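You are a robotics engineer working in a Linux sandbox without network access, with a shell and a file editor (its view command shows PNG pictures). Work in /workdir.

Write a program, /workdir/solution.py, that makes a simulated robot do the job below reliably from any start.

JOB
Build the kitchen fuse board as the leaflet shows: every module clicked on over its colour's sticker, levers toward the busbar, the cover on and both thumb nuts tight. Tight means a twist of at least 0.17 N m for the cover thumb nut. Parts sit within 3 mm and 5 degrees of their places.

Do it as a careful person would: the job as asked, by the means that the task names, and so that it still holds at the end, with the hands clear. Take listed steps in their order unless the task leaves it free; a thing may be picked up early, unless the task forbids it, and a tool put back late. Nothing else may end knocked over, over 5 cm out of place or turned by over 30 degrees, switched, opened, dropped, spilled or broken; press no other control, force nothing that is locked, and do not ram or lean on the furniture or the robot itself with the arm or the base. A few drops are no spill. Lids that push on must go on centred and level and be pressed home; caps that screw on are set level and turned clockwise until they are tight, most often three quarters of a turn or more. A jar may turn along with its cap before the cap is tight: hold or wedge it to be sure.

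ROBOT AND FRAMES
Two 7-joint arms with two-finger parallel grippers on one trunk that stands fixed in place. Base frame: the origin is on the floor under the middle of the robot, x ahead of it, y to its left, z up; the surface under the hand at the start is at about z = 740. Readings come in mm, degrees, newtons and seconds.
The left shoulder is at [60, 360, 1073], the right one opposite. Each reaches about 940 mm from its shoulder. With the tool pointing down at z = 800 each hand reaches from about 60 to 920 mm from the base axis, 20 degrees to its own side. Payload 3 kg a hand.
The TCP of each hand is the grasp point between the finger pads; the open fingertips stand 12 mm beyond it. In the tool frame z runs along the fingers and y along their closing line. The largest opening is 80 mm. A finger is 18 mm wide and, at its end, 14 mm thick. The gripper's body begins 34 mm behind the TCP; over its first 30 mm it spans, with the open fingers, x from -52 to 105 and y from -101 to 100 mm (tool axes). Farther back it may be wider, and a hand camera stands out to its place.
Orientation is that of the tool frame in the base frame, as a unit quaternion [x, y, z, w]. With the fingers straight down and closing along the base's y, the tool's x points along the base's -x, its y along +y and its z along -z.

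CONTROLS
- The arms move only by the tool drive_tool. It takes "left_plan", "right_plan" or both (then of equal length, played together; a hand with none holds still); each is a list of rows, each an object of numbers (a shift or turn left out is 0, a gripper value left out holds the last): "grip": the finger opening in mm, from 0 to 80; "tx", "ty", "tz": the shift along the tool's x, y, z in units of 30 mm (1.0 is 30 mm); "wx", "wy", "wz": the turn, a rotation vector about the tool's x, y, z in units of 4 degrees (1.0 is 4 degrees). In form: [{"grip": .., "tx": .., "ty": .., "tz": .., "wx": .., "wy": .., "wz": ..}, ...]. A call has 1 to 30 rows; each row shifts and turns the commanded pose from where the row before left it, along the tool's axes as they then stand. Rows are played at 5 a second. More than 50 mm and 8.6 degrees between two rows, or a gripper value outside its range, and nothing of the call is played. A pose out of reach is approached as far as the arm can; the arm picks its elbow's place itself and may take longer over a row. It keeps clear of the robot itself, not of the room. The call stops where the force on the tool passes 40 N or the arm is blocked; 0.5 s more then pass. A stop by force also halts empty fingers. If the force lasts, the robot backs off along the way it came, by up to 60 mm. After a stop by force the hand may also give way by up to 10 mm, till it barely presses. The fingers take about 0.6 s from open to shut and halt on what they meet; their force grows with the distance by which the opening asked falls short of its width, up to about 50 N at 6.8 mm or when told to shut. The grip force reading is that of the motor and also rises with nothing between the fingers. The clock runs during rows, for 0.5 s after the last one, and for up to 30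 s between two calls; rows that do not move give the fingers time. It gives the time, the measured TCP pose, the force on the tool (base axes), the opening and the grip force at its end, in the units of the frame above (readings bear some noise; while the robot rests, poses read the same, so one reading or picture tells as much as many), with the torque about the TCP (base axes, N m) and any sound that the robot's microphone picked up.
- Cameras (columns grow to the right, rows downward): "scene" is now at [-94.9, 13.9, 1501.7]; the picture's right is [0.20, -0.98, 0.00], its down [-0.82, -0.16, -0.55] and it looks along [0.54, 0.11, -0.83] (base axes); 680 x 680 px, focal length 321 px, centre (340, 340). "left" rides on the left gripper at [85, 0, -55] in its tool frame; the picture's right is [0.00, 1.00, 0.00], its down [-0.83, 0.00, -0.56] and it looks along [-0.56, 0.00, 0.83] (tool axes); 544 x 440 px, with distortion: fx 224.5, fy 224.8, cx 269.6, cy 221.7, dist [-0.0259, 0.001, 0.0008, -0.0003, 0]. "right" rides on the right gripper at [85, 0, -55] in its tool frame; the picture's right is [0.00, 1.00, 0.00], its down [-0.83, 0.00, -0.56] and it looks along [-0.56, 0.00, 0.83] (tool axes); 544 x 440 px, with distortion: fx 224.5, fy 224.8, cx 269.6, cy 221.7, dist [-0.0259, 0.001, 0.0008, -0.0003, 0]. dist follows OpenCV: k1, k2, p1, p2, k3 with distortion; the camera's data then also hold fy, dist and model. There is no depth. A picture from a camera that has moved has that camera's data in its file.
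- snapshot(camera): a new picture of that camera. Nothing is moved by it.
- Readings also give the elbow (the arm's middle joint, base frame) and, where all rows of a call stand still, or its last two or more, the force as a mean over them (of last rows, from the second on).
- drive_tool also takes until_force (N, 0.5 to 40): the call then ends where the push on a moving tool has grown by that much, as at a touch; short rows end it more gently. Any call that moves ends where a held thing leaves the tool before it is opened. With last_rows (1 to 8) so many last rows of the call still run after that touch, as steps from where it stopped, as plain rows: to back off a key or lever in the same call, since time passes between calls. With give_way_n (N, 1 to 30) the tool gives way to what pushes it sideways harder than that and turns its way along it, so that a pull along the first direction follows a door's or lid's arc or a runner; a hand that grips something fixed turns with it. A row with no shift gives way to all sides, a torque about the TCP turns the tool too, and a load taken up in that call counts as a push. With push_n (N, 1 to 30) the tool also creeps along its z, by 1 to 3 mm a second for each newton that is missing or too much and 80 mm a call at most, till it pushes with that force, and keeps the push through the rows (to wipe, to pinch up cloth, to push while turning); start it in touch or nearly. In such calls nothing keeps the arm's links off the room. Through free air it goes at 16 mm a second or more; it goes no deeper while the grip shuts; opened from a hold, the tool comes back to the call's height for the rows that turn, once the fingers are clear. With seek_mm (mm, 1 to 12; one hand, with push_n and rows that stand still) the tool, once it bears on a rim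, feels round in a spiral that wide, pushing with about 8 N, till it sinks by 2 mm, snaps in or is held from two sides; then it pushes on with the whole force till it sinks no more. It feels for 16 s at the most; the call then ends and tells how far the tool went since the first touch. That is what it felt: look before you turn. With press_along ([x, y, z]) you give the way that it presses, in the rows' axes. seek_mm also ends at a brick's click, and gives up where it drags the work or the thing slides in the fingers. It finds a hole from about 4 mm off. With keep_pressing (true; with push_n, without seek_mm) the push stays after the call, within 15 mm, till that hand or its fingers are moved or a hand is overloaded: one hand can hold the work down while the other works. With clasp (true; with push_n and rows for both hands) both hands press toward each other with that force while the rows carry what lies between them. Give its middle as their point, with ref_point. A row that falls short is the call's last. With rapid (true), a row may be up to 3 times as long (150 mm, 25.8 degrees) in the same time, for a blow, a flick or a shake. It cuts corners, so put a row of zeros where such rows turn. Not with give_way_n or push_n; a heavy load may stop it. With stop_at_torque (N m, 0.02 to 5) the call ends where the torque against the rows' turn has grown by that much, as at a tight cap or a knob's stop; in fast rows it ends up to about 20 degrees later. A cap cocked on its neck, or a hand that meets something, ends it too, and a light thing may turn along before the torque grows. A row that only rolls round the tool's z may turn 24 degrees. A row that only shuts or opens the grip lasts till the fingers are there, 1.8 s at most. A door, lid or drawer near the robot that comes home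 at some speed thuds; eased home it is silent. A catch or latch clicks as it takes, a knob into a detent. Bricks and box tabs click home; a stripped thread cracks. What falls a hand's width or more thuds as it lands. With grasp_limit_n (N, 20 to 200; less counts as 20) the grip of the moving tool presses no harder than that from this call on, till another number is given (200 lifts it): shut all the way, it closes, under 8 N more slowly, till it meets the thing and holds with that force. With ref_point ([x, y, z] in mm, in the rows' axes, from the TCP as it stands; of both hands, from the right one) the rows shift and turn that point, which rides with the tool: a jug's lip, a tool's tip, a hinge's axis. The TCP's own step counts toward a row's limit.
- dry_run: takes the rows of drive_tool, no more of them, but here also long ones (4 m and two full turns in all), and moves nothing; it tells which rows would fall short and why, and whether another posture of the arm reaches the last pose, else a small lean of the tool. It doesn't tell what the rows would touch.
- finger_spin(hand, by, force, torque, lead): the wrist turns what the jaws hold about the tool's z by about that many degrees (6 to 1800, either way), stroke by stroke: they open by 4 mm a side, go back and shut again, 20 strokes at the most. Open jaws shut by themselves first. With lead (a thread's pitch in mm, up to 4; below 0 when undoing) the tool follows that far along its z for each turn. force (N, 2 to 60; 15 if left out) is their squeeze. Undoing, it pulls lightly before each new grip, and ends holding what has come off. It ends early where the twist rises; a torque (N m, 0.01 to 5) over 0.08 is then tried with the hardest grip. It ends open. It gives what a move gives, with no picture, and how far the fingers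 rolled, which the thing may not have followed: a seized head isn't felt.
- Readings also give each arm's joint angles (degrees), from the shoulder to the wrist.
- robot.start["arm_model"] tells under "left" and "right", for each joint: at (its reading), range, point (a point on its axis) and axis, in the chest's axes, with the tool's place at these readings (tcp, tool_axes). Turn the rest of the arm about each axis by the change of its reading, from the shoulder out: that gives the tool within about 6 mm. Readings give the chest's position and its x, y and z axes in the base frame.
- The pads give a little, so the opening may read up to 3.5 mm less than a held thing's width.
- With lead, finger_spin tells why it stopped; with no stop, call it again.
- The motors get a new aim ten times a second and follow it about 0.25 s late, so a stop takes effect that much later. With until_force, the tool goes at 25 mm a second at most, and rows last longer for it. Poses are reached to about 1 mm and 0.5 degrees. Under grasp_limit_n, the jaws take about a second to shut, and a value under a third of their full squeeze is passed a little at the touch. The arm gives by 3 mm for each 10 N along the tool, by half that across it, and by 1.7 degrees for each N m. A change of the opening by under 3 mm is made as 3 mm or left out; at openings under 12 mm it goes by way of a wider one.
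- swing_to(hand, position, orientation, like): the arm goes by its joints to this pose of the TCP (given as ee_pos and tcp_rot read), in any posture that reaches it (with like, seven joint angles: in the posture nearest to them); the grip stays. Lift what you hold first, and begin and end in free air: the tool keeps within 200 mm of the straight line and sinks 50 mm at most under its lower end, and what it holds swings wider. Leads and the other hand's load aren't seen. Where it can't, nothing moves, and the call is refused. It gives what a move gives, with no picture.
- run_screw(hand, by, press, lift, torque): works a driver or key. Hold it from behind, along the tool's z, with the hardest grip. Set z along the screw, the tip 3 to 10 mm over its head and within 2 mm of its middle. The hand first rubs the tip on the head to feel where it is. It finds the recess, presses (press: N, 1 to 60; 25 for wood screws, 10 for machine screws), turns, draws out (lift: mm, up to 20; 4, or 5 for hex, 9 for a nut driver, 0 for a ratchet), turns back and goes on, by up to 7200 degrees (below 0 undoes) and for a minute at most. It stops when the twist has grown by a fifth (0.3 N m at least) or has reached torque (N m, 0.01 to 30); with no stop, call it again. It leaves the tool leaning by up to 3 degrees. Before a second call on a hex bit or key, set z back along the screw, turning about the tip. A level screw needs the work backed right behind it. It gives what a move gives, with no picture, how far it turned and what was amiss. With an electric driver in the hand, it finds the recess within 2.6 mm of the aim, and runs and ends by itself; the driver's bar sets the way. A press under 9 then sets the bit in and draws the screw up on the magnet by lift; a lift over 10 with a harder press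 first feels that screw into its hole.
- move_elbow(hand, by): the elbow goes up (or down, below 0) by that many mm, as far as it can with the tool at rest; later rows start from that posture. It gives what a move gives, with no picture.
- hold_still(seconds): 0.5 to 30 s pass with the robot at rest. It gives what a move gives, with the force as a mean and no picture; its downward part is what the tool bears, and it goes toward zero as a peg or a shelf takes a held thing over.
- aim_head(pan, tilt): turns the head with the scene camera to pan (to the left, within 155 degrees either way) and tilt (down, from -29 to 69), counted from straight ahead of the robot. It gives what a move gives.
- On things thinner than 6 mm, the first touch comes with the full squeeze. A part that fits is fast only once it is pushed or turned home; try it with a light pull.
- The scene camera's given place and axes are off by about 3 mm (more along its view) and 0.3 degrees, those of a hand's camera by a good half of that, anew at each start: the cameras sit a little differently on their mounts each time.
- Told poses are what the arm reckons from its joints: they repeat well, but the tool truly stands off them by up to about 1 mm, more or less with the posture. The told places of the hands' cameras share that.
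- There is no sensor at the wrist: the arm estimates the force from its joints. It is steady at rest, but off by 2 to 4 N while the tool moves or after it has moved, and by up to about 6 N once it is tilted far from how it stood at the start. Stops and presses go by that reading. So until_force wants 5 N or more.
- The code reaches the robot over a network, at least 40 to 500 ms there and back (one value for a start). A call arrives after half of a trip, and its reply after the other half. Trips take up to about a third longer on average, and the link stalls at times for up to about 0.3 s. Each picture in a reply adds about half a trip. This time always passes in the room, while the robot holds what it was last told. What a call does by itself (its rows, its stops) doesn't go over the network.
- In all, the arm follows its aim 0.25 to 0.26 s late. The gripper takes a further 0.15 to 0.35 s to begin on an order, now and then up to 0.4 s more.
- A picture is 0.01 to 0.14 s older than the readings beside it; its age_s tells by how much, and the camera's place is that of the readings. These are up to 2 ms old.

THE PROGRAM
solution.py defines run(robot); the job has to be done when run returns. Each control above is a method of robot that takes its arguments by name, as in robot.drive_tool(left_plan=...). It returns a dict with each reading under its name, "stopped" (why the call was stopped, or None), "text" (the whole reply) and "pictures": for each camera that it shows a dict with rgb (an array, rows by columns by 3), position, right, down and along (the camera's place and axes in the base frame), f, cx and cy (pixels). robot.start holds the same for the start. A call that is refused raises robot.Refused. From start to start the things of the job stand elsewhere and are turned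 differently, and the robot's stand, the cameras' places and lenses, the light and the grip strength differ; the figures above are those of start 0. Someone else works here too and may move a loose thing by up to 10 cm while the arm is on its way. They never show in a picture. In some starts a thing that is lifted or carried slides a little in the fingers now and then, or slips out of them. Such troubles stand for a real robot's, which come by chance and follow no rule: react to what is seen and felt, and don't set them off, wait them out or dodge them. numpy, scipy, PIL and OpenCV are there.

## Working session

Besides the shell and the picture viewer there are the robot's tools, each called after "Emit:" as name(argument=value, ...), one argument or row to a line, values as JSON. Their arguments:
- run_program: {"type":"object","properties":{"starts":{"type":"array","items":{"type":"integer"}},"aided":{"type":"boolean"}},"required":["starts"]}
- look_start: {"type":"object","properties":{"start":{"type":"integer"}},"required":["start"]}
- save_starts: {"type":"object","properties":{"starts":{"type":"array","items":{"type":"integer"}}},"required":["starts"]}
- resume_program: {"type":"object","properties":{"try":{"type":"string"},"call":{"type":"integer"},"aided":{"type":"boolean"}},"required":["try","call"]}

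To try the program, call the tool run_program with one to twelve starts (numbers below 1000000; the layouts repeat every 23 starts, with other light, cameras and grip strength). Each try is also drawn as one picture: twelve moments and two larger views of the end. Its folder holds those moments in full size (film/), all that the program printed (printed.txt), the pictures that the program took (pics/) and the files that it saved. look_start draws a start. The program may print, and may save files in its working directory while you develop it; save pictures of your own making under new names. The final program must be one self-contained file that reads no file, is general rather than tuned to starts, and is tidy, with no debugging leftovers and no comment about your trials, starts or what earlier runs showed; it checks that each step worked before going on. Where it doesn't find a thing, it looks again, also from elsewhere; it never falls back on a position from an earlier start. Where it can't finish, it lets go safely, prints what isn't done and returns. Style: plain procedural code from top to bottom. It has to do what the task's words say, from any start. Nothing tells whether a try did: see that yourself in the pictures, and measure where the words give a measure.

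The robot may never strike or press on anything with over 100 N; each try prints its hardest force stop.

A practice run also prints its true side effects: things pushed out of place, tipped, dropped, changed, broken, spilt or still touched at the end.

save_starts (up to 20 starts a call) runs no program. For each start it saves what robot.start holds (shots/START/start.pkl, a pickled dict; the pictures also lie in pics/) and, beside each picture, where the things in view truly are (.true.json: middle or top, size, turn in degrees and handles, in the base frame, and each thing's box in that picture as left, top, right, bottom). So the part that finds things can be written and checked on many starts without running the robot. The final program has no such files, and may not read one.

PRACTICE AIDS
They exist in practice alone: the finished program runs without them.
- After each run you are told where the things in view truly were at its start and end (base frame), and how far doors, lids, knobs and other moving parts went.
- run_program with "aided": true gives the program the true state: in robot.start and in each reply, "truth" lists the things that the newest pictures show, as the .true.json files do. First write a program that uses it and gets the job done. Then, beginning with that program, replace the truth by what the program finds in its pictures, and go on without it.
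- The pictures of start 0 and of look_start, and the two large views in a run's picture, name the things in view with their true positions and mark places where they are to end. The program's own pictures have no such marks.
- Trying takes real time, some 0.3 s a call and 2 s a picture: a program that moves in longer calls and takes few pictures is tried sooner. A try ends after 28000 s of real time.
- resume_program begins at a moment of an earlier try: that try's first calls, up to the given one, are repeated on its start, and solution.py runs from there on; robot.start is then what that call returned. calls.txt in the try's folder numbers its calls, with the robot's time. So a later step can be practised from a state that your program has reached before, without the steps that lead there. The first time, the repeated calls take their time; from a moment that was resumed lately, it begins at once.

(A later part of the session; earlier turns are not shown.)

```bash
cd /workdir && cat src/00_head.py src/10_geometry.py src/20_models.py
```

```text
"""Builds the kitchen fuse board in the leaflet's order."""
from functools import lru_cache

import cv2
import numpy as np
from scipy.spatial.transform import Rotation

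JOB = {}                                   # all that is known during one run
MODELS = {}
GRASPS = {}
SIDE = {'left': 1, 'right': -1}
SHOULDER = (60.0, 360.0, 1073.0)
STRETCH = 717                              # the farthest that a wrist gets from its shoulder
EASY_LOW = np.array([-150, -90, -150, 30, -150, -25, -209.0])
EASY_HIGH = np.array([150, 95, 150, 168, 150, 170, 119.0])
CAMERA_AT, CAMERA_LEAN = (85.2, 0.0, -55.4), -34.2
COLOURS = ('table', 'white', 'grey', 'dark', 'red', 'yellow', 'orange', 'pink', 'purple', 'blue', 'green')

# Places in the case: x along the rail from the red end, y from the busbar toward the notches.
RAIL = (('red', -81, 2), ('yellow', -45, 2), ('dark', -18, 1), ('purple', 0, 1), ('blue', 18, 1), ('orange', 36, 1),
        ('pink', 54, 1), ('green', 72, 1), ('white', 90, 1))
SOCKETS = {'earth bar': (-45.0, 57.8), 'neutral bar': (45.0, 57.8)}
BUSBAR = (10.0, -53.0)
CASE = (125, 80)                           # half its length and width
GROMMET, COVER, NUT = 22.8, 28, 16         # their heights
MODULE_TOP = 72                            # over the table, once on the rail
STUDS = ((-104.0, 56.0), (104.0, -56.0))

FINGERTIP = 12                             # beyond the TCP
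BODY_ROW = 380                             # below this row of its picture the hand hides the view
FINGER_EDGES = (((9.05, 1.5, 9.53), (9.05, 13.2, 9.53)), ((9.05, 9.15, 8), (9.05, 9.15, -4.1)),
                ((9.05, 14.21, 8), (9.05, 14.21, -4.1)), ((7.5, 8.02, -5.63), (-5, 8.02, -5.63)),
                ((-8.07, 1.5, -5.63), (-8.07, 6.1, -5.63)), ((9.05, 3, -5.63), (9.05, 8.1, -5.63)),
                ((9.05, 17.02, -8), (10, 24, -20)))

# Log colour ratios (red over green, blue over green) of the paints, against white.
HUES = {'red': (1.1, -0.05), 'yellow': (0.22, -1.1), 'orange': (0.7, -0.55), 'pink': (0.62, 0.3), 'purple': (0.55, 1.0),
        'blue': (-0.5, 0.8), 'green': (-0.8, -0.62)}
WARMTH = (0.72, -0.69)                     # the way in which sunlight shifts them
CELL, LAYER, LAYERS = 2.5, 4.0, 22         # the grid in which things are searched
UPRIGHT, SIDES, ENDS, TOP = [(0, 0, 0)], [(0, 90, 0), (0, -90, 0)], [(90, 0, 0), (-90, 0, 0)], [(0, 180, 0)]
ON_TEETH = (-69.5, 0, 0)                   # the busbar's teeth prop it up on that side
LEANS = (0.2, 0.37, 0.53, 0.68, 0.84)      # how far over a thing may have fallen before a neighbour caught it
TWO_WAY = ('grommet', 'end stop', 'white module', 'earth bar', 'neutral bar')   # the same when turned end for end
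SEARCH_ORDER = (('case', 'cover'),
                ('busbar', 'earth bar', 'neutral bar', *(colour + ' module' for colour in HUES)),
                ('dark module', 'white module', 'end stop'), ('nut', 'grommet'))
LEAST_MERIT, SURE_MERIT = 0.035, 0.11
AREA = (120, -600), (1080, 600)            # the part of the room that is searched
FARTHEST = 950                             # no hand gets at a thing that is farther ahead
TALLEST = 300                              # nothing on the table is taken to be higher
LEAFLET_SLOPE = 1.8                        # the leaflet leans back, which the views from above cannot tell
MARGINS = (12, 7, 4, 2.5, 1.5, 0.6)        # the steps in which clearance is measured
SPARE, SKIM = 2.3, 1.0                     # the fingertips' least height over the table: as a rule, and for what lies low
UPRIGHT_PITCHES = (0, 7, -7, 15, -15, 27, -27, 37, -37, 48, -45, 58)
LYING_PITCHES = (0, 8, -8, 16, -16, 25, -25, -30, -35, 38, 50, 55)
LET_GO = {'grommet': 8, 'cover': 31}       # how far above its seat the fingers may have to leave a thing
RELEASE = 4                                # by how much they open there

# Where the left hand stands for each survey picture (x, y, yaw, pitch); the right hand stands 400 mm to its right.
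SURVEY = ((330, 300, 0, 20), (330, 100, 0, 20), (500, 100, 0, 34), (500, 300, 0, 34), (620, 300, 180, 34), (620, 100, 180, 34),
          (800, 100, 180, 34), (800, 300, 180, 34))
SURVEY_HEIGHT = 1050
PARK = (380, 460, 1330)
# How far above its seat a thing begins to enter it.
ENTRY = {'grommet': 23, 'busbar': 11, 'earth bar': 8, 'neutral bar': 8, 'cover': 29, 'nut': 14}
HOVER = 85                                 # from this height over its seat a thing is lined up
GAP = 1.2                                  # by so much more it keeps off its neighbour on the rail until it snaps on
PRESS = 45                                 # N
TWIST = 0.45                               # N m as the arm reckons it, which leaves well over the 0.17 asked for

# ---------------------------------------------------------------- poses (4 x 4, mm and degrees)

def frame(at=(0, 0, 0), turn=(0, 0, 0)):
    """Pose from a place and a rotation vector."""
    pose = np.eye(4)
    pose[:3, :3] = Rotation.from_rotvec(turn, degrees=True).as_matrix()
    pose[:3, 3] = at
    return pose


def flat(x, y, z, yaw=0.0):
    return frame((x, y, z), (0, 0, yaw))


def raised(pose, dz):
    return frame((0, 0, dz)) @ pose


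def apply(pose, points):
    return np.asarray(points, float) @ np.swapaxes(pose[..., :3, :3], -1, -2) + pose[..., None, :3, 3]


def rotation_vector(pose):
    return Rotation.from_matrix(pose[..., :3, :3]).as_rotvec(degrees=True)


def wrap(angle):
    return (angle + 180.0) % 360.0 - 180.0


def hand_pose(at, yaw, pitch=0.0):
    """Tool pointing down, closing line level. A positive pitch lifts the camera's side."""
    return flat(*at, yaw) @ frame(turn=(0, 180 + pitch, 0))


def yaw_pitch(tool):
    yaw = np.degrees(np.arctan2(-tool[..., 0, 1], tool[..., 1, 1]))
    return yaw, np.degrees(np.arctan2(tool[..., 2, 0], -tool[..., 2, 2]))

# ---------------------------------------------------------------- what the things look like
# Each thing is a set of coloured blocks in its own frame: z up from its foot, as it stands in the board.

def block(x, y, z, colour='white'):
    """A span is (from, to), or a half width about zero."""
    spans = [sorted(span) if isinstance(span, tuple) else (-span, span) for span in (x, y, z)]
    return np.array(spans, float).T, COLOURS.index(colour)


def about(middle, half):
    return middle - half, middle + half


def case_blocks():
    blocks = [block(125, 80, (0, 3)), block(125, (-80, -77), (0, 30)), block(125, (77, 80), (0, 10)),
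              block(112.3, 17.5, (3, 11.3), 'grey')]
    blocks += [block(about(x, 1.5), 80, (0, 30)) for x in (-123.5, 123.5)]
    blocks += [block(span, (77, 80), (0, 30)) for span in ((-125, -64), (-40, -12), (12, 40), (64, 125))]
    blocks += [block(about(x, units * 9 - 1.5), (-4.9, 17.35), (11, 11.6), colour) for colour, x, units in RAIL]
    blocks += [block(about(x, 6.9), (-13.4, -8.45), (11, 11.6), 'dark') for x in range(-100, 101, 25)]
    for side in (1, -1):
        for x, y in SOCKETS.values():
            blocks += [block(about(x, 27.4), about(y + side * 8.7, 1), (3, 9.4), 'dark'),
                       block(about(x + side * 29, 1.3), about(y, 7.6), (3, 9.4), 'dark')]
        blocks += [block(about(BUSBAR[0] + side * 50, 5.7), about(BUSBAR[1] + y, 1), (3, 14), 'dark') for y in (-5.25, 5.25)]
        blocks.append(block(about(BUSBAR[0] + side * 72, 1.25), about(BUSBAR[1], 4.7), (3, 11.9), 'dark'))
    for x, y in STUDS:
        blocks += [block(about(x, 4.5), about(y, 4.5), (3, 55), 'yellow'), block(about(x, 2.7), about(y, 2.7), (55, 72), 'grey')]
    return blocks


def module_blocks(colour, units):
    half = units * 9 - 0.5
    blocks = [block(half, 40, (6, 48)), block(half, (18, 40), (0, 6)), block(half, (-40, -18), (0, 6)),
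              block(half, 22.5, (48, 66))]
    if colour != 'white':
        blocks += [block(half - 2, (-12.8, -5), (66, 73.7), colour), block(half - 0.6, (15.1, 21.2), (66, 66.3), colour),
                   block(half - 1.6, (-5, 2.8), (66, 66.3), 'dark')]
    return blocks


def bar_blocks(colour):
    return [block(6.9, 27, (0, 22), colour), block(4, 24, (22, 31), 'yellow'),
            *(block(2, about(y, 2), (31, 32.8), 'grey') for y in range(-20, 21, 8))]


def kind_blocks():
    kinds = {colour + ' module': module_blocks(colour, units) for colour, _, units in RAIL}
    kinds['case'] = case_blocks()
    kinds['cover'] = [block(125, (23, 80), (0, 28)), block(125, (-80, -23), (0, 28)), block((99.6, 125), 23, (0, 28)),
                      block((-125, -99.6), 23, (0, 28)), block(62, (38, 66), (28, 28.3), 'yellow')]
    kinds['grommet'] = [block(5.8, 11.5, (3, GROMMET), 'dark'), *(block(about(x, 1.8), 14.7, (0, GROMMET), 'dark') for x in (4, -4))]
    kinds['busbar'] = [block(69.9, 3.65, (0, 27), 'yellow')]
    kinds['busbar'] += [block(about(x, 2.4), (3.65, 12.25), (22.8, 24), 'orange') for x in range(-64, 63, 18)]
    kinds['earth bar'], kinds['neutral bar'] = bar_blocks('green'), bar_blocks('blue')
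    kinds['end stop'] = [block(4.5, 24, (6, 38), 'grey')] + [block(4.5, span, (0, 6), 'grey') for span in ((18, 24), (-24, -18))]
    kinds['nut'] = [block(x, y, (0, 16), 'dark') for x, y in ((11, 4.6), (8.4, 8.4), (4.6, 11))]
    kinds['nut'] += [block(x, y, (16, 16.3), 'yellow') for x, y in ((3, (2.8, 4.6)), (3, (-4.6, -2.8)), ((2.8, 4.6), 3), ((-4.6, -2.8), 3))]
    return kinds


def holder(points, boxes):
    """For each point the last box that holds it, or -1."""
    inside = ((points[:, None] > boxes[:, 0]) & (points[:, None] < boxes[:, 1])).all(2)
    return np.where(inside.any(1), len(boxes) - 1 - inside[:, ::-1].argmax(1), -1)


def spread(low, high, spacing):
    count = max(1, int(round((high - low) / spacing)))
    return low + (np.arange(count) + 0.5) / count * (high - low)


def edge_samples(boxes, colours, spacing):
    """Points on the edges that show, and the edges' directions."""
    points, axes = [], []
    for box in boxes:
        for axis in np.flatnonzero(box[1] - box[0] > 1.9):
            spans = [spread(box[0, k] + 0.5, box[1, k] - 0.5, spacing) if k == axis else box[:, k] for k in range(3)]
            points.append(np.stack(np.meshgrid(*spans), -1).reshape(-1, 3))
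            axes += [axis] * len(points[-1])
    points, axes, unit = np.concatenate(points), np.array(axes), np.eye(3)
    around = np.stack([holder(points + 0.1 * (a * unit[axes - 1] + b * unit[axes - 2]), boxes)
                       for a in (1, -1) for b in (1, -1)], 1)
    shows = (around >= 0).sum(1) % 2 == 1
    shows |= (around < 0).any(1) & (np.diff(np.sort(np.append(colours, -1)[around], 1)) > 0).all(1, where=[False, True, True])
    return points[shows], unit[axes[shows]]


def face_samples(boxes, colours, spacing):
    """Points on the outer faces, with their normals and colours."""
    points, normals, paints = [], [], []
    for box, colour in zip(boxes, colours):
        for axis in range(3):
            for end in (0, 1):
                spans = [box[end:end + 1, k] if k == axis else spread(box[0, k], box[1, k], spacing) for k in range(3)]
                grid = np.stack(np.meshgrid(*spans), -1).reshape(-1, 3)
                normal = np.eye(3)[axis] * (2 * end - 1)
                grid = grid[holder(grid + 0.1 * normal, boxes) < 0]
                if np.delete(box[1] - box[0], axis).min() > 1:
                    points += list(grid)
                    normals += [normal] * len(grid)
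                    paints += [colour] * len(grid)
    return np.array(points), np.array(normals), np.array(paints)


def rings_of(kind):
    """The round edges of a thing, all level: x, y, z and radius."""
    if kind.endswith('module') and kind != 'white module':
        return [(x, y, 48.1, 4) for x in ((-9, 9) if kind in ('red module', 'yellow module') else (0,)) for y in (-31, 31)]
    return {'cover': [(x, y, 28.1, 3.5) for x, y in STUDS],
            'nut': [(0, 0, 16, 12.4), (0, 0, 4, 12.4), (0, 0, 16.3, 4.5), (0, 0, 16.3, 3)]}.get(kind, [])


def ring_samples(x, y, z, radius):
    turn = np.linspace(0, 2 * np.pi, int(3 * radius) + 6, endpoint=False)
    return np.c_[x + radius * np.cos(turn), y + radius * np.sin(turn), z + 0 * turn], np.c_[-np.sin(turn), np.cos(turn), 0 * turn]


def build_model(kind, blocks):
    boxes, colours = np.array([box for box, _ in blocks]), np.array([colour for _, colour in blocks])
    size = np.ptp(boxes.reshape(-1, 3), axis=0).max()
    spacing = 5.0 if size > 200 else 3.0 if size > 60 else 2.0
    straight = [] if kind == 'nut' else [edge_samples(boxes, colours, 0.8 * spacing)]
    edges, directions = (np.concatenate(part) for part in zip(*straight, *(ring_samples(*ring) for ring in rings_of(kind))))
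    faces, normals, paints = face_samples(boxes, colours, spacing)
    MODELS[kind] = {'boxes': boxes, 'colours': colours, 'edges': edges, 'directions': directions, 'faces': faces, 'normals': normals,
                    'paints': paints, 'middle': (edges.min(0) + edges.max(0)) / 2, 'radius': np.linalg.norm(np.ptp(edges, axis=0)) / 2}


def add_to_case(kind, seat):
    """From now on the thing counts as a part of the case."""
    case, part = MODELS['case'], MODELS[kind]
    build_model('case', [*zip(case['boxes'], case['colours']), *zip(np.sort(apply(seat, part['boxes']), 1), part['colours'])])


@lru_cache(maxsize=200)
def finger_boxes(gap):
    steps = ((9.1, 14.3, (-6, 12)), (9.3, 18, (-10, -6)), (9.6, 21, (-15, -10)), (10, 24, (-20, -15)), (10.3, 25.5, (-25, -20)),
             (10.5, 26.5, (-36, -25)))
    return np.array([block(half, (side * gap / 2, side * (gap / 2 + thick)), z)[0] for side in (1, -1) for half, thick, z in steps])


@lru_cache
def body_boxes():
    """The gripper's body, its camera and the wrist in the tool frame."""
    spans = ((19, 102, (-46, -34)), ((-52, 33), 102, (-75, -45)), (33, 102, (-100, -75)), ((72, 96), 17, (-84, -50)),
             ((30, 115), 17, (-92, -66)), (48, 48, (-150, -100)))
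    return np.array([block(*span)[0] for span in spans])


def passage(points, directions, boxes):
    """Where the rays from the points enter and leave each box, in multiples of their length."""
    directions = np.where(abs(directions) < 1e-6, 1e-6, directions).astype(np.float32)
    enter, leave = np.float32(0), np.float32(np.inf)
    for k in range(3):
        low, high = ((boxes[:, end, k] - points[:, k, None]).astype(np.float32) / directions[..., k, None] for end in (0, 1))
        enter, leave = np.maximum(enter, np.minimum(low, high)), np.minimum(leave, np.maximum(low, high))
    return enter, leave


def crosses(points, directions, boxes, reach=1.0):
    """Whether the rays from the points meet any of the boxes within reach times their length."""
    enter, leave = passage(points, directions, boxes)
    return (enter < np.minimum(leave, reach)).any(1)


def grown(boxes, margin):
    return boxes + np.array([-margin, margin])[:, None]


def bounds(boxes):
    return np.array([[boxes[:, 0].min(0), boxes[:, 1].max(0)]])


def corners(boxes):
    return boxes[..., np.arange(8)[:, None] >> [0, 1, 2] & 1, [0, 1, 2]].reshape(-1, 3)
```

```bash
cd /workdir && cat src/30_vision.py src/37_fallen.py
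```

```text
# ---------------------------------------------------------------- pictures and fitting models to them

def project(view, points):
    """Pixel places and depths."""
    local = (points - view['camera'][:3, 3]) @ view['camera'][:3, :3]
    depth = np.maximum(local[..., 2:], 1.0)
    return local[..., :2] / depth * view['focal'] + view['centre'], depth[..., 0]


def sample(image, pixels, method=cv2.INTER_LINEAR):
    """Image values at a rows x columns array of pixel places."""
    return cv2.remap(image, pixels.astype(np.float32), None, method, borderMode=cv2.BORDER_REPLICATE)


def make_view(picture, hand, tcp, gap):
    """An undistorted picture with the poses of its camera and of the tool that carries it."""
    focal, centre = picture['f'], np.array([picture['cx'], picture['cy']]) - 0.5
    lens = np.array([[focal, 0, centre[0]], [0, picture.get('fy', focal), centre[1]], [0, 0, 1]])
    maps = cv2.initUndistortRectifyMap(lens, np.array(picture.get('dist', np.zeros(5))), None,
                                       np.array([[focal, 0, centre[0]], [0, focal, centre[1]], [0, 0, 1]]),
                                       picture['rgb'].shape[1::-1], cv2.CV_32FC1)
    axes = Rotation.from_matrix(np.array([picture[axis] for axis in ('right', 'down', 'along')]).T).as_matrix()
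    tool = frame(tcp)
    tool[:3, :3] = axes @ JOB['mounts'][hand][:3, :3].T
    return {'image': cv2.remap(np.ascontiguousarray(picture['rgb']), *maps, cv2.INTER_CUBIC), 'focal': focal, 'centre': centre,
            'hand': hand, 'gap': gap, 'tool': tool, 'camera': tool @ JOB['mounts'][hand]}


def edge_offsets(view, pixels, normals, blur):
    """How far along its normal the picture's edge lies from each pixel place, and how sure that is (0 to 1)."""
    if 'smooth' not in view:
        view['smooth'] = cv2.GaussianBlur(255 * (view['image'] / np.float32(255)) ** 0.75, (0, 0), 0.5).astype(np.float16)
    steps = np.arange(-int(2.5 * blur + 2), int(2.5 * blur + 2) + 0.1, 0.5)
    across = pixels[:, None] + steps[:, None] * normals[:, None]
    smooth = view['smooth'].astype(np.float32)
    profile = sum(sample(smooth, across + aside * normals[:, None, ::-1] * [1, -1], cv2.INTER_CUBIC) for aside in (-1, 0, 1)) / 3
    slope = np.linalg.norm(profile[:, 2:] - profile[:, :-2], axis=2)
    before, peak, after = slope[:, :-2], slope[:, 1:-1], slope[:, 2:]
    strength = np.where((peak > before) & (peak >= after) & (peak > 4), peak / (peak + 18), 0)
    place = steps[2:-2] + np.clip(0.25 * (before - after) / np.minimum(before - 2 * peak + after, -1e-6), -0.5, 0.5)
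    weight = strength * np.exp(-0.5 * (place / blur) ** 2)
    return (weight * place).sum(1) / (weight.sum(1) + 1e-9), weight.max(1)


def in_sight(view, points, things):
    """Which points the camera sees past the hand and the given things."""
    pixels, depth = project(view, points)
    eye = view['camera'][:3, 3]
    seen = (depth > 25) & (pixels > 5).all(1) & (pixels < [view['image'].shape[1] - 6, BODY_ROW]).all(1)
    screens = [(view['tool'], grown(finger_boxes(view['gap']), 1.2))]
    screens += [(thing['pose'], grown(MODELS[thing['kind']]['boxes'], -0.1)) for thing in things]
    for pose, boxes in screens:
        inward = np.linalg.inv(pose)
        local = apply(inward, points)
        rays = apply(inward, [eye]) - local
        near = np.flatnonzero(seen & crosses(local, rays, bounds(boxes)))
        seen[near] = ~crosses(local[near], rays[near], boxes)
    return seen


def showing_edges(view, thing, others):
    """The edges that a picture can show: of black things only the outline."""
    model = MODELS[thing['kind']]
    seen = in_sight(view, apply(thing['pose'], model['edges']), [thing, *others])
    if thing['kind'] in ('grommet', 'nut'):
        eye = apply(np.linalg.inv(thing['pose']), [view['camera'][:3, 3]])
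        brass = (thing['kind'] == 'nut') & (np.hypot(*model['edges'][:, :2].T) < 6)
        seen &= brass | ~crosses(model['edges'], model['edges'] - eye, grown(model['boxes'], -0.4))
    return seen


def edge_terms(view, points, directions, centre, blur):
    """Offsets of the picture's edges, their weights, and how the model's edges move with a shift or a turn about centre."""
    pixels, depth = project(view, points)
    along = project(view, points + 0.1 * directions)[0] - pixels
    length = np.linalg.norm(along, axis=1, keepdims=True) + 1e-9
    normals = along[:, ::-1] * [1, -1] / length
    offsets, weights = edge_offsets(view, pixels, normals, blur)
    gradient = np.c_[normals * view['focal'], -((pixels - view['centre']) * normals).sum(1)] / depth[:, None] @ view['camera'][:3, :3].T
    return offsets, weights, np.minimum(1, length[:, 0] * 15), np.c_[gradient, np.radians(np.cross(points - centre, gradient))]


def fit(thing, views, freedom, others=(), blurs=(3, 2, 1.5, 1, 0.7, 0.7), axes=np.eye(3)):
    """The thing with its pose drawn onto the edges in the views. freedom: expected shifts and turns, along and about axes."""
    model, pose = MODELS[thing['kind']], thing['pose']
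    centre = apply(pose, [model['middle']])[0]
    basis = np.kron(np.eye(2), axes) * freedom
    change, normal, sharpness = np.zeros(6), np.eye(6), 0.0
    for count, blur in enumerate(blurs):
        points, directions = apply(pose, model['edges']), model['directions'] @ pose[:3, :3].T
        if count % 3 == 0:
            sights = [showing_edges(view, dict(thing, pose=pose), others) for view in views]
        normal, pull, found, sought = np.eye(6), -change, 0.0, 1e-9
        for view, seen in zip(views, sights):
            if seen.sum() > 4:
                offsets, weights, shares, rates = edge_terms(view, points[seen], directions[seen], centre, blur)
                found, sought = found + weights @ shares, sought + shares.sum()
                rates = rates @ basis
                weighted = rates.T * weights * shares / max(blur, 0.7) ** 2
                normal, pull = normal + weighted @ rates, pull + weighted @ offsets
        change = change + np.linalg.solve(normal, pull)
        step = basis @ change
        pose = frame(centre + step[:3], step[3:]) @ frame(-centre) @ thing['pose']
        sharpness = found / sought
    return dict(thing, pose=pose, sharpness=sharpness, samples=sought, doubt=np.sqrt(np.diag(np.linalg.inv(normal))) * freedom)


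def gradients(view):
    smooth = cv2.GaussianBlur(255 * (view['image'] / np.float32(255)) ** 0.75, (0, 0), 0.8)
    return [cv2.Sobel(smooth, -1, *order) / 8 for order in ((1, 0), (0, 1))]


def edge_support(view, points, directions, moves):
    """For each of the moves (poses in the base frame), how well the moved edges lie on edges of the picture (0 to 1)."""
    across, down = gradients(view)
    tensor = np.dstack([(across * across).sum(2), 2 * (across * down).sum(2), (down * down).sum(2)])
    along = project(view, points + 0.1 * directions)[0] - project(view, points)[0]
    length = np.linalg.norm(along, axis=1) + 1e-9
    x, y = along[:, 1] / length, -along[:, 0] / length
    shares, support = np.minimum(1, 15 * length), []
    for first in range(0, len(moves), 1000):
        values = sample(tensor, project(view, apply(moves[first:first + 1000], points))[0])
        slope = np.sqrt(np.maximum((values * np.float32(np.c_[x * x, x * y, y * y])).sum(2), 0))
        support.append(slope / (slope + 10) @ shares / shares.sum())
    return np.concatenate(support)


def likely_poses(thing, view, others, axes, spans, count):
    """Poses from which to fit a thing that may have moved. spans: the shifts and turns to try, along and about the axes."""
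    model, seen = MODELS[thing['kind']], showing_edges(view, thing, others)
    if seen.sum() < 10:
        return []
    seen = np.flatnonzero(seen)[::seen.sum() // 200 + 1]
    steps = np.stack(np.meshgrid(*spans, indexing='ij'), -1).reshape(-1, 6)
    moves, centre = np.tile(np.eye(4), (len(steps), 1, 1)), centre_of(thing)
    moves[:, :3, :3] = Rotation.from_rotvec(steps[:, 3:] @ axes.T, degrees=True).as_matrix()
    moves[:, :3, 3] = centre + steps[:, :3] @ axes.T - moves[:, :3, :3] @ centre
    support = edge_support(view, apply(thing['pose'], model['edges'][seen]), model['directions'][seen] @ thing['pose'][:3, :3].T, moves)
    steps[:, 3:] *= np.radians(model['radius'])
    poses = []
    for _ in range(count):
        best = support.argmax()
        poses.append(moves[best] @ thing['pose'])
        support[np.linalg.norm(steps - steps[best], axis=1) < 3] = 0
    return poses


def calibrate(view):
    """How the camera really sits on the hand, from the open fingers' edges in its picture."""
    share = np.linspace(0, 1, 10)[:, None]
    ends = np.array(FINGER_EDGES, float) + [0, view['gap'] / 2, 0]
    ends = np.concatenate([ends, ends * [1, -1, 1]])
    points = apply(view['tool'], (ends[:, :1] * (1 - share) + ends[:, 1:] * share).reshape(-1, 3))
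    directions = np.repeat(ends[:, 1] - ends[:, 0], 10, 0) @ view['tool'][:3, :3].T
    directions /= np.linalg.norm(directions, axis=1, keepdims=True)
    grey = cv2.GaussianBlur(view['image'].astype(np.float32).mean(2), (0, 0), 1)
    slopes = np.dstack([cv2.Sobel(grey, -1, 0, 1), -cv2.Sobel(grey, -1, 1, 0)]) / 8
    along = project(view, points + 0.1 * directions)[0] - project(view, points)[0]
    shifts = np.stack(np.meshgrid(*[np.arange(-7, 7.1, 0.7)] * 3), -1).reshape(-1, 3)
    slope = abs((sample(slopes, project(view, points + shifts[:, None])[0]) * along).sum(2)) / np.linalg.norm(along, axis=1)
    shift = shifts[(slope / (slope + 8)).mean(1).argmax()]
    for blur in (1.5, 1, 1, 0.7, 0.7):
        offsets, weights, _, rates = edge_terms(view, points + shift, directions, 0, blur)
        weighted = rates[:, :3].T * weights
        shift = shift + np.linalg.solve(weighted @ rates[:, :3] + 0.1 * np.eye(3), weighted @ offsets)
    return -shift @ view['tool'][:3, :3]

# ---------------------------------------------------------------- finding a thing that has fallen, however it lies

def cells_of(points):
    """Row and column indices into maps of the table."""
    cells = np.clip((points[..., :2] - AREA[0]) / CELL + 0.5, 0, np.array(JOB['over table'].shape[::-1]) - 1).astype(np.int32)
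    return cells[..., 1], cells[..., 0]


def height_map(points):
    heights = np.full(JOB['over table'].shape, JOB['table'], np.float32)
    np.maximum.at(heights, cells_of(points), points[:, 2])
    return cv2.morphologyEx(heights, cv2.MORPH_CLOSE, np.ones((3, 3), np.uint8))


def foreseen(view, things):
    """The depth and the colour (-1: unknown) that each pixel of the halved picture has if only those things are there."""
    rows, columns = np.indices((BODY_ROW // 2, view['image'].shape[1] // 2)).reshape(2, -1) * 2 + 0.5
    rays = np.c_[(np.c_[columns, rows] - view['centre']) / view['focal'], 0 * rows + 1] @ view['camera'][:3, :3].T
    eye, inland = view['camera'][:3, 3], cv2.erode(JOB['over table'], np.ones((9, 9), np.uint8), borderValue=0)
    depths = (JOB['table'] - eye[2]) / np.minimum(rays[:, 2], -0.01)
    paints = np.where(inland[cells_of(eye + depths[:, None] * rays)], 0, -1)
    for thing in things:
        model, start, ways = MODELS[thing['kind']], apply(np.linalg.inv(thing['pose']), [eye]), rays @ thing['pose'][:3, :3]
        near = np.flatnonzero(crosses(start, ways, bounds(model['boxes']), np.inf))
        enter, leave = passage(start, ways[near], model['boxes'])
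        enter[enter >= leave] = np.inf
        nearer = enter.min(1) < depths[near]
        depths[near[nearer]], paints[near[nearer]] = enter.min(1)[nearer], model['colours'][enter.argmin(1)][nearer]
    tops = cv2.dilate(height_map(JOB['fixtures']), np.ones((5, 5), np.uint8))
    for share in np.linspace(0.3, 0.99, 24):
        points = eye + share * depths[:, None] * rays
        paints[tops[cells_of(points)] > points[:, 2]] = -1
    return depths.reshape(BODY_ROW // 2, -1) * (open_pixels(view)[:BODY_ROW:2, ::2] > 0), paints.reshape(BODY_ROW // 2, -1)


def clues(view, things):
    """Depths, and what speaks for one more thing: how much better each colour fits, and edges in four directions; coarse and fine."""
    depths, paints = foreseen(view, things)
    likeness = cv2.resize(memberships(view)[:BODY_ROW], depths.shape[::-1]) / np.float32(255)
    likeness[..., 1] = likeness[..., 1:3].max(2)
    explained = (cv2.dilate(np.uint8(paints[..., None] == np.arange(len(COLOURS))), np.ones((2, 2), np.uint8)) * likeness).max(2)
    across, down = (slopes[:BODY_ROW] for slopes in gradients(view))
    slopes = np.dstack([np.linalg.norm(down * np.cos(turn) - across * np.sin(turn), axis=2) for turn in np.radians([0, 45, 90, 135])])
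    edges = cv2.resize(np.float32(slopes / (slopes + 10)), depths.shape[::-1])
    values = np.dstack([likeness - np.maximum(explained, 0.25)[..., None] - 0.5 * edges.max(2, keepdims=True), 2 * edges - np.roll(edges, 2, 2) - 0.2])
    values[paints < 0] = np.minimum(values[paints < 0], 0)
    coarse = cv2.GaussianBlur(values, (0, 0), 1.5) + np.float32(0.1) * (paints >= 0)[..., None]
    return [(np.pad(depths, 1), np.pad(layers, ((1, 1), (1, 1), (0, 0)))) for layers in (coarse, values)]


def probes(kind, count):
    """So many points on a thing's faces and on its edges, with their weights as seen from each of the eight corners of space."""
    model, random = MODELS[kind], np.random.default_rng(0)
    shares = np.bincount(model['paints'])[model['paints']] ** -0.5 * ((kind != 'cover') | (model['normals'][:, 2] >= 0))
    faces, edges = random.choice(len(shares), count, p=shares / shares.sum()), random.permutation(len(model['edges']))[:count]
    points = np.concatenate([model['faces'][faces], model['edges'][edges]])
    shown = [~crosses(points, way, grown(model['boxes'], -0.1), np.inf) for way in corners(np.array([[-1, -1.1, -1.2], [1, 1.1, 1.2]]))]
    return points - model['middle'], model['paints'][faces], model['directions'][edges], np.array(shown) / np.float32(count)


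def support(turns, places, probe, views, maps, heights):
    """How much the clues speak for a thing with each of those turns and middles, less how far it sinks into what is there."""
    offsets, paints, directions, weights = probe
    points = np.float32(offsets @ np.swapaxes(turns, 1, 2) + places[:, None])
    ways, total = np.float32(directions @ np.swapaxes(turns, 1, 2)), 0
    for view, (depths, values) in zip(views, maps):
        eye, axes = np.float32(view['camera'][:3, 3]), np.float32(view['camera'][:3, :3])
        local, along = (points - eye) @ axes, ways @ axes
        depth = np.maximum(local[..., 2], 1)
        x, y = local[..., 0] / depth, local[..., 1] / depth
        slant = np.arctan2(along[..., 1] - y[:, len(paints):] * along[..., 2], along[..., 0] - x[:, len(paints):] * along[..., 2])
        layers = np.c_[np.tile(paints, (len(turns), 1)), len(COLOURS) + np.int32(slant * 4 / np.pi + 4.5) % 4]
        column, row = (np.int32(np.clip((ray * view['focal'] + middle) / 2 + 1.25, 0, size - 1))
                       for ray, middle, size in zip((x, y), view['centre'], depths.shape[::-1]))
        pixels, corner = row * depths.shape[1] + column, (((eye - places)[:, None] @ turns)[:, 0] > 0) @ (1, 2, 4)
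        total += (values.take(pixels * values.shape[2] + layers) * (depth < depths.take(pixels) + 2) * weights[corner]).sum(1)
    return total / len(views) - 0.3 * np.clip(heights[cells_of(points)] - points[..., 2] - 2, 0, 8).mean(1)


def first_guesses(kind, near, scene, random, count):
    """Turns and middles that put a thing of that kind, roughly on one of its sides, where its main colour shows."""
    model = MODELS[kind]
    places = np.append(near[:2], 0) + random.uniform((-220, -220, 4), (220, 220, 50), (150000, 3))
    places[:, 2] += scene[-1][cells_of(places)]
    ball = 4 * np.r_[np.eye(3), -np.eye(3)], np.full(6, np.bincount(model['paints']).argmax()), np.zeros((0, 3)), np.full((8, 6), 1 / 6)
    scores = support(np.tile(np.eye(3), (len(places), 1, 1)), places, ball, *scene) + random.gumbel(0, 0.05, len(places))
    rests = Rotation.from_rotvec(random.choice(UPRIGHT if kind == 'cover' else UPRIGHT + SIDES + ENDS + TOP, count), degrees=True)
    tilts = Rotation.from_rotvec(random.normal(size=(count, 3)) * random.uniform(0, 40, (count, 1)), degrees=True)
    turns = (Rotation.from_euler('z', random.uniform(0, 360, (count, 1)), degrees=True) * tilts * rests).as_matrix()
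    offsets = (turns @ (random.choice(model['faces'], count) - model['middle'])[..., None])[..., 0]
    return turns, random.choice(places[np.argsort(-scores)[:1500]], count) - offsets * (0.9 if kind == 'cover' else 0.4)


def fallen(kind, near, views, others):
    """Things of that kind as they may lie near that place, on or against anything: the best guesses, varied again and again."""
    model, random = MODELS[kind], np.random.default_rng(JOB['surveys'])
    heights = height_map(np.concatenate([JOB['fixtures'], *map(top_points, others)]))
    coarse, fine = ((views, maps, heights) for maps in zip(*(clues(view, others) for view in views)))
    turns, places = first_guesses(kind, near, coarse, random, 50000)
    scores, size = support(turns, places, probes(kind, 30), *coarse), (model['radius'] / 50) ** 0.5
    for stage, count in enumerate((1200, 900, 600, 450, 300, 200, 140, 110, 80, 60, 40, 30)):
        best, tries = np.argsort(-scores)[:count], 12000 // count
        steps = random.normal(size=(count, tries, 6)) * random.uniform(0.2, 1.3, (count, tries, 1)) * 0.87 ** stage
        steps[:, 0], turns = 0, np.repeat(turns[best, None], tries, 1)
        if stage > 5:
            turns[:, 1::4] = turns[:, 1::4] @ random.choice(Rotation.create_group('O').as_matrix(), turns[:, 1::4].shape[:2])
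        turns = Rotation.from_rotvec(14 / size * steps[..., 3:].reshape(-1, 3), degrees=True).as_matrix() @ turns.reshape(-1, 3, 3)
        places = (places[best, None] + 6 * size * steps[..., :3]).reshape(-1, 3)
        scores = support(turns, places, probes(kind, 100 if stage > 5 else 40), *(fine if stage > 5 else coarse))
        best = scores.reshape(count, -1).argmax(1) + tries * np.arange(count)
        turns, places, scores = turns[best], places[best], scores[best]
    things = []
    for k in np.argsort(-scores):
        pose = frame(places[k], rotation_vector(turns[k])) @ frame(-model['middle'])
        if kind == 'nut':  # being round, it may as well have its x level
            pose = pose @ flat(0, 0, 0, np.degrees(np.arctan2(-pose[2, 0], pose[2, 1])))
        if scores[k] > max(0.1, 0.75 * scores.max()) and all(np.abs(pose - thing['pose'])[:3].max() > 15 for thing in things):
            things.append({'kind': kind, 'pose': pose, 'match': min(1.0, 2 * scores[k]), 'fallen': True})
    note('fallen', kind, [(centre_of(t).round(), round(float(t['match']) / 2, 2)) for t in things[:4]], 'best %.2f' % scores.max())  #dev
    return things[:4]
```

```bash
cd /workdir && cat src/35_search.py
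```

```text
# ---------------------------------------------------------------- finding things

def chroma(image):
    logs = np.log(image.astype(np.float32) + 12)
    return logs[..., ::2] - logs[..., 1:2]


def ground_grid(low, high, step):
    return np.stack(np.meshgrid(np.arange(low[0], high[0], step), np.arange(low[1], high[1], step), [JOB['table']]), -1)[:, :, 0]


def balance(hand, views):
    """Learns how white and the table look in this hand's camera."""
    ground = ground_grid((220, -250), (900, 250), 6).reshape(-1, 3)
    pixels = np.concatenate([view['image'][tuple(project(view, ground[in_sight(view, ground, [])])[0].astype(int).T[::-1])]
                             for view in views if view['hand'] == hand])
    tints = chroma(pixels)
    level = np.where(pixels.max(1) < 248, pixels.min(1), 0)
    white = np.median(tints[level >= np.percentile(level, 93)], 0)
    table = np.median(tints[np.linalg.norm(tints - white, axis=1) > 0.12], 0)
    for _ in range(3):
        table = tints[np.linalg.norm(tints - table, axis=1) < 0.07].mean(0)
    JOB['tints'][hand] = white, table - white


def like(tints, hue, shares, width, leeway=0.0):
    """How near the tints are to some share of the hue. With leeway, warmer or cooler light matters less."""
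    squeeze = np.float32(np.eye(2) - leeway * np.outer(WARMTH, WARMTH))
    tints, hue = tints @ squeeze, np.float32(hue) @ squeeze
    share = np.clip(tints @ hue / (hue @ hue), *shares)
    return np.exp(-0.5 * ((tints - share[..., None] * hue) ** 2).sum(2) / width ** 2)


def memberships(view):
    """For each pixel, how much it looks like each of COLOURS (0 to 255)."""
    if 'colours' not in view:
        white, table = JOB['tints'][view['hand']]
        image = cv2.GaussianBlur(view['image'], (0, 0), 0.6)
        tint, level = chroma(image) - white, image.max(2).astype(np.float32)
        strength = np.linalg.norm(tint, axis=2)

        tabletop, plain = like(tint, table, (0.75, 1.6), 0.065, 0.6), like(tint, table, (-0.2, 0.1), 0.07, 0.5)
        level /= np.median(level[tabletop > 0.5]) if (tabletop > 0.5).mean() > 0.03 else 0.6 * np.median(level)
        layers = [tabletop * (1 - plain) * np.clip(level * 8 - 0.8, 0, 1), plain * np.clip(level * 2 - 0.7, 0, 1),
                  plain * np.clip(level * 4 - 0.8, 0, 1) * np.clip(2.6 - level, 0.4, 1),
                  like(tint, table, (-0.4, 0.2), 0.14) * np.clip(2.0 - level * 2, 0.15, 1)]
        layers += [like(tint, HUES[name], (0.4, 1.5), 0.04 + 0.16 * strength) * np.clip(strength * 8 - 0.8, 0, 1) * (1 - tabletop)
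                   for name in COLOURS[4:]]
        view['colours'] = (255 * np.dstack(layers)).astype(np.uint8)
    return view['colours']


def open_pixels(view):
    """For each pixel the cosine of its ray against straight down, and 0 where the hand is in the way."""
    rows, columns = np.indices(view['image'].shape[:2])
    rays = np.dstack([(columns - view['centre'][0]) / view['focal'], (rows - view['centre'][1]) / view['focal'], 0 * rows + 1])
    steep = np.clip(-rays @ view['camera'][2, :3] / np.linalg.norm(rays, axis=2), 0, 1).astype(np.float32)
    steep[BODY_ROW:] = 0
    for box in grown(finger_boxes(view['gap']), 1.5):
        outline = project(view, apply(view['tool'], corners(box)))[0]
        cv2.fillConvexPoly(steep, cv2.convexHull(outline.astype(np.int32)), 0)
    return steep


def plane_picture(view, image, low, size, step, height):
    """The image as it falls on a level grid at that height over the table."""
    to_camera = np.linalg.inv(view['camera'])[:3] @ np.array([[step, 0, low[0]], [0, step, low[1]], [0, 0, JOB['table'] + height], [0, 0, 1]])
    lens = np.array([[view['focal'], 0, view['centre'][0]], [0, view['focal'], view['centre'][1]], [0, 0, 1]])
    return cv2.warpPerspective(image, lens @ to_camera, size, flags=cv2.INTER_LINEAR | cv2.WARP_INVERSE_MAP)


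def colour_volume(views, low, high):
    """How well the views agree on each colour, at each place over a patch of the table."""
    size = tuple(int(n) for n in np.ceil((np.array(high) - low) / CELL))
    layered = []
    for view in views:
        weight = open_pixels(view) ** 4
        stack = (np.dstack([memberships(view), np.full(weight.shape, 255, np.uint8)]) * weight[..., None]).astype(np.uint8)
        layered.append([np.ascontiguousarray(stack[..., k:k + 4]) for k in (0, 4, 8)])
    volume = np.zeros((LAYERS, size[1], size[0], len(COLOURS)), np.uint8)
    for layer in range(LAYERS):
        total = np.zeros((size[1], size[0], 12), np.uint16)
        for view, images in zip(views, layered):
            total += np.dstack([plane_picture(view, image, low, size, CELL, layer * LAYER) for image in images])
        volume[layer] = total[..., :-1] * (255 / (total[..., -1:] + np.float32(8)))
    return {'values': volume, 'low': np.array(low, float)}


def resting(kind, turn):
    """The pose of a thing that is turned so and rests on the plane z = 0, with its middle over the origin."""
    pose = frame(turn=ON_TEETH if kind == 'busbar' and turn == ENDS[1] else turn) @ frame(-MODELS[kind]['middle'])
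    return raised(pose, -apply(pose, corners(MODELS[kind]['boxes']))[:, 2].min())


def turns_near(thing):
    """The six ways of resting, the nearest to the thing's pose first."""
    return sorted(UPRIGHT + SIDES + ENDS + TOP, key=lambda turn: -frame(turn=turn)[2, :3] @ thing['pose'][2, :3])


def turn_of(thing):
    return turns_near(thing)[0]


def over_table(pose, boxes):
    return apply(pose, corners(boxes))[:, 2].min() - JOB['table']


def in_case(thing):
    return bool(JOB['case']) and (abs(apply(np.linalg.inv(JOB['case']['pose']), [centre_of(thing)])[0, :2]) < np.add(CASE, 2)).all()


def rests_flat(thing):
    """Whether the thing stands on the table alone, on one of its six sides."""
    squarely = resting(thing['kind'], turn_of(thing))[2, :3] @ thing['pose'][2, :3] > np.cos(np.radians(5))
    return squarely and not ('fallen' in thing and in_case(thing)) and abs(over_table(thing['pose'], MODELS[thing['kind']]['boxes'])) < 4


def level(thing):
    """The thing's pose without the small errors of height and tilt that pictures leave."""
    rest = resting(thing['kind'], turn_of(thing))
    turn = thing['pose'] @ np.linalg.inv(rest)
    return flat(*centre_of(thing)[:2], JOB['table'], np.degrees(np.arctan2(turn[1, 0], turn[0, 0]))) @ rest


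def from_above(model, pose, half):
    """Heights and colours of a thing at that pose, on a millimetre grid about the origin."""
    steps = np.arange(-half, half) + 0.5
    heights, paints = np.zeros((2, 2 * half, 2 * half), np.uint8)
    for row, y in enumerate(steps):
        starts = apply(np.linalg.inv(pose), np.c_[steps, 0 * steps + y, 0 * steps + 200])
        enter, leave = passage(starts, -pose[2, :3], model['boxes'])
        tops = np.where(enter < leave, 200 - enter + 0.001 * np.arange(enter.shape[1]), 0)
        heights[row], paints[row] = tops.max(1).round(), model['colours'][tops.argmax(1)] * tops.any(1)
    return heights, paints


def template(kind, turn):
    """Points on a resting thing's top with their colours, and points just beside it that must not have those colours."""
    model = MODELS[kind]
    if turn not in model.setdefault('templates', {}):
        pose, half = resting(kind, turn), int(model['radius']) + 10
        heights, paints = from_above(model, pose, half)
        points, colours, weights, anchor = [], [], [], None
        for paint in sorted(set(paints.ravel()) - {0}, key=lambda c: (c > 3, (paints == c).sum() if c > 3 else -int(c))):
            mask = (paints == paint).astype(np.uint8)
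            depth = cv2.distanceTransform(mask, cv2.DIST_L2, 3)
            tops = cv2.dilate(heights * mask, np.ones((11, 11), np.uint8))
            beside = (tops > 0) & (cv2.dilate(mask, np.ones((5, 5), np.uint8)) == 0) & (heights <= tops + 1)
            for area, levels, sign in ((depth >= min(1.9, depth.max()), heights, 1.0), (beside, tops, -0.7)):
                rows, columns = np.nonzero(area)
                count = int(np.clip(mask.sum() ** 0.5, 6, 40))
                chosen = np.random.default_rng(0).permutation(len(rows))[:count]
                points += [(columns[k] + 0.5 - half, rows[k] + 0.5 - half, levels[rows[k], columns[k]]) for k in chosen]
                colours += [paint] * len(chosen)
                weights += [sign * count ** -0.4] * len(chosen)
            if anchor is None or paint > 3 and depth.max() > 1.8:
                row, column = np.unravel_index(depth.argmax(), depth.shape)
                anchor = np.array([column + 0.5 - half, row + 0.5 - half, 0]), int(round(heights[row, column] / LAYER)), paint
        rows, columns = np.nonzero(abs(cv2.distanceTransform((paints == 0).astype(np.uint8), cv2.DIST_L2, 3) - 7) < 1)
        chosen = np.random.default_rng(0).permutation(len(rows))[:16]
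        points += [(columns[k] + 0.5 - half, rows[k] + 0.5 - half, min(8, heights.max())) for k in chosen]
        colours += [0] * len(chosen)
        weights = np.float32(weights + [0.4 * np.clip(weights, 0, None).sum() / len(chosen)] * len(chosen))
        model['templates'][turn] = (np.array(points) - anchor[0], np.array(colours), weights / weights.clip(0).sum() / 255,
                                    frame(-anchor[0]) @ pose, anchor[1:])
    return model['templates'][turn]


def proposals(volume, kind, turn, allowed, count):
    """The best places for a thing resting that way."""
    points, colours, weights, pose, (layer, paint) = template(kind, turn)
    values = volume['values']
    likeness = (values[min(layer, LAYERS - 1), :, :, paint] * allowed).ravel()
    cells = np.argsort(-likeness.astype(int), kind='stable')[:6000 if paint <= 3 else 1500]
    cells = cells[likeness[cells] > 25].astype(np.int32)
    rows, columns = np.divmod(cells, values.shape[2])
    period = 360 if turn not in UPRIGHT else 1 if kind == 'nut' else 180 if kind in TWO_WAY else 360
    yaws = np.arange(0, period, min(10, 220 / MODELS[kind]['radius']))
    scores = np.zeros((len(yaws), len(cells)), np.float32)
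    for k, yaw in enumerate(yaws):
        x, y, z = np.round(apply(flat(0, 0, 0, yaw), points) / [CELL, CELL, LAYER]).astype(np.int32).T
        offsets = (((np.minimum(z, LAYERS - 1) * values.shape[1] + y) * values.shape[2] + x) * len(COLOURS) + colours).astype(np.int32)
        scores[k] = values.take(cells[:, None] * len(COLOURS) + offsets, mode='clip') @ weights
    found, visits = [], np.zeros(len(cells))
    while len(found) < count and scores.size and scores.max() > 0.1:
        k, cell = np.unravel_index(scores.argmax(), scores.shape)
        x, y = volume['low'] + CELL * np.array([columns[cell], rows[cell]])
        found.append({'kind': kind, 'pose': flat(x, y, JOB['table'], yaws[k]) @ pose, 'match': float(scores[k, cell])})
        near = np.hypot(rows - rows[cell], columns - columns[cell]) < 6
        visits += near
        scores[np.ix_(abs(wrap(yaws - yaws[k])) < 35, near)] = 0
        scores[:, visits >= (2 if kind == 'grommet' else 4)] = 0
    return found


def colour_match(thing, views, others):
    """How well the faces that the views show have the model's colours (0 to 1)."""
    model = MODELS[thing['kind']]
    points, normals = apply(thing['pose'], model['faces'][::3]), model['normals'][::3] @ thing['pose'][:3, :3].T
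    sums, areas = np.zeros((2, len(COLOURS)))
    for view in views:
        rays = view['camera'][:3, 3] - points
        facing = (normals * rays).sum(1) / np.linalg.norm(rays, axis=1)
        seen = np.flatnonzero(facing > 0.2)
        seen = seen[in_sight(view, points[seen], [thing, *others])]
        columns, rows = np.round(project(view, points[seen])[0]).astype(int).T
        paints = model['paints'][::3][seen]
        shaded = np.where(paints == 1, 2, paints)
        likeness = np.maximum(memberships(view)[rows, columns, paints], memberships(view)[rows, columns, shaded]) / 255
        np.add.at(sums, paints, likeness * facing[seen])
        np.add.at(areas, paints, facing[seen])
    return (sums / (areas + 1e-9)) @ areas ** 0.4 / ((areas ** 0.4).sum() + 1e-9)


def centre_of(thing):
    return apply(thing['pose'], [MODELS[thing['kind']]['middle']])[0]


def nearby(point, things, distance):
    return [thing for thing in things if np.linalg.norm(centre_of(thing) - point) < distance + MODELS[thing['kind']]['radius']]


def overlaps(thing, others):
    """Whether the thing takes up room that another one has. Only one that leans may reach over a rim, and the cover is hollow."""
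    for other in nearby(centre_of(thing), others, MODELS[thing['kind']]['radius']):
        for one, two in ((thing, other), (other, thing)):
            model, boxes = MODELS[one['kind']], MODELS[two['kind']]['boxes']
            points = apply(np.linalg.inv(two['pose']) @ one['pose'], (model['faces'] - 2.5 * model['normals'])[::5])
            if rests_flat(one) and rests_flat(two):
                boxes = bounds(boxes)
            elif {one['kind'], two['kind']} == {'case', 'cover'}:
                continue
            if (holder(points, grown(boxes, -1.0)) >= 0).mean() > 0.08:
                return True
    return False


def best_views(views, thing, count):
    points = apply(thing['pose'], MODELS[thing['kind']]['edges'][::12])
    merit = [in_sight(view, points, []).mean() / np.linalg.norm(view['camera'][:3, 3] - centre_of(thing)) ** 2 for view in views]
    return [views[k] for k in np.argsort(merit)[::-1][:count]]


def ways_to_rest(kind):
    """The usual ways, and those that a fall may leave it in."""
    if kind in ('case', 'cover', 'nut'):
        return UPRIGHT, []
    count = 1 if kind in TWO_WAY else 2
    fallen, on_end = (ENDS, []) if kind == 'busbar' else (SIDES[:count], ENDS[:count])
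    return UPRIGHT + fallen, on_end + [tuple(share * angle for angle in turn) for turn in fallen for share in LEANS]


def rated(thing, views, others, credit):
    """The thing, fitted to the views that show it best, with a merit for how well it fits."""
    chosen, around = best_views(views, thing, 5), nearby(centre_of(thing), others, 120)
    if not rests_flat(thing):
        thing = fit(thing, chosen, np.array([3, 3, 2, 4, 4, 5]), around, blurs=(4, 3, 3, 2, 2, 1.5, 1, 0.7, 0.7)[3 * ('fallen' in thing):])
    if rests_flat(thing):
        thing = fit(dict(thing, pose=level(thing)), chosen, np.array([3, 3, 0.3, 0.05, 0.05, 5]), around)
    elif 'fallen' not in thing:
        credit *= 0.85 if abs(over_table(thing['pose'], MODELS[thing['kind']]['boxes'])) < 4 else 0.4
    thing['colour'] = colour_match(thing, chosen, around)
    return dict(thing, merit=credit * thing['match'] ** 0.5 * thing['colour'] * thing['sharpness'])


def candidates(volume, views, kind, others, free, count):
    """Places where a thing of that kind may be, fitted and rated. Falls are reckoned with only on looking again."""
    usual, after_fall = ways_to_rest(kind)
    tried = []
    for turn in usual:
        tried += [thing for thing in proposals(volume, kind, turn, free, 8 * count - 2) if not overlaps(thing, others)][:6 * count - 3]
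    if JOB['things']:
        rims = cv2.dilate(free, np.ones((21, 21), np.uint8))
        fallen = [thing for turn in after_fall for thing in proposals(volume, kind, turn, rims, 2 * count) if not overlaps(thing, others)]
        tried += sorted(fallen, key=lambda thing: -thing['match'])[:4 * count + 3]
    least = 0.35 * max((thing['match'] for thing in tried), default=0)
    return [rated(thing, views, others, 0.85 if kind == 'busbar' and turn_of(thing) not in UPRIGHT else 1)
            for thing in tried if thing['match'] > least]


def search(volume, views, kinds, trusted):
    """One thing for each of the kinds, as far as they are seen. Those trusted are also tried where they were."""
    found = []
    for group in SEARCH_ORDER:
        wanted, free = [kind for kind in kinds if kind in group], JOB['over table'].copy()
        if 'case' not in group:
            free &= 1 - cv2.morphologyEx((volume['values'][0, :, :, 0] < 50).astype(np.uint8), cv2.MORPH_OPEN, np.ones((50, 50), np.uint8))
        free[:, max(0, int((FARTHEST - volume['low'][0]) / CELL)):] = 0
        for other in found:
            cv2.fillConvexPoly(free, footprint(other, volume['low'], CELL), 0)
        fitted = [thing for kind in dict.fromkeys(wanted) for thing in candidates(volume, views, kind, found, free, wanted.count(kind))]
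        fitted += [rated(thing, views, found, 1.15) for thing in trusted if thing['kind'] in wanted]
        JOB.setdefault('debug', []).extend(fitted)  #dev
        for thing in sorted(fitted, key=lambda thing: -thing['merit']):
            if thing['kind'] in wanted and thing['merit'] > LEAST_MERIT and not overlaps(thing, found):
                wanted.remove(thing['kind'])
                found.append(thing)
    return found


def table_outline(volume):
    """The cells of the volume's grid that lie over the table."""
    top = cv2.morphologyEx((volume['values'][0, :, :, 0] > 128).astype(np.uint8), cv2.MORPH_OPEN, np.ones((7, 7), np.uint8))
    labels = cv2.connectedComponents(cv2.dilate(top, np.ones((21, 21), np.uint8)))[1] * top
    sizes = np.bincount(labels.ravel())[1:]
    large = np.isin(labels, np.flatnonzero(sizes > 0.1 * sizes.max()) + 1).astype(np.uint8)
    return cv2.fillConvexPoly(np.zeros_like(top), cv2.convexHull(cv2.findNonZero(large)), 1)
```

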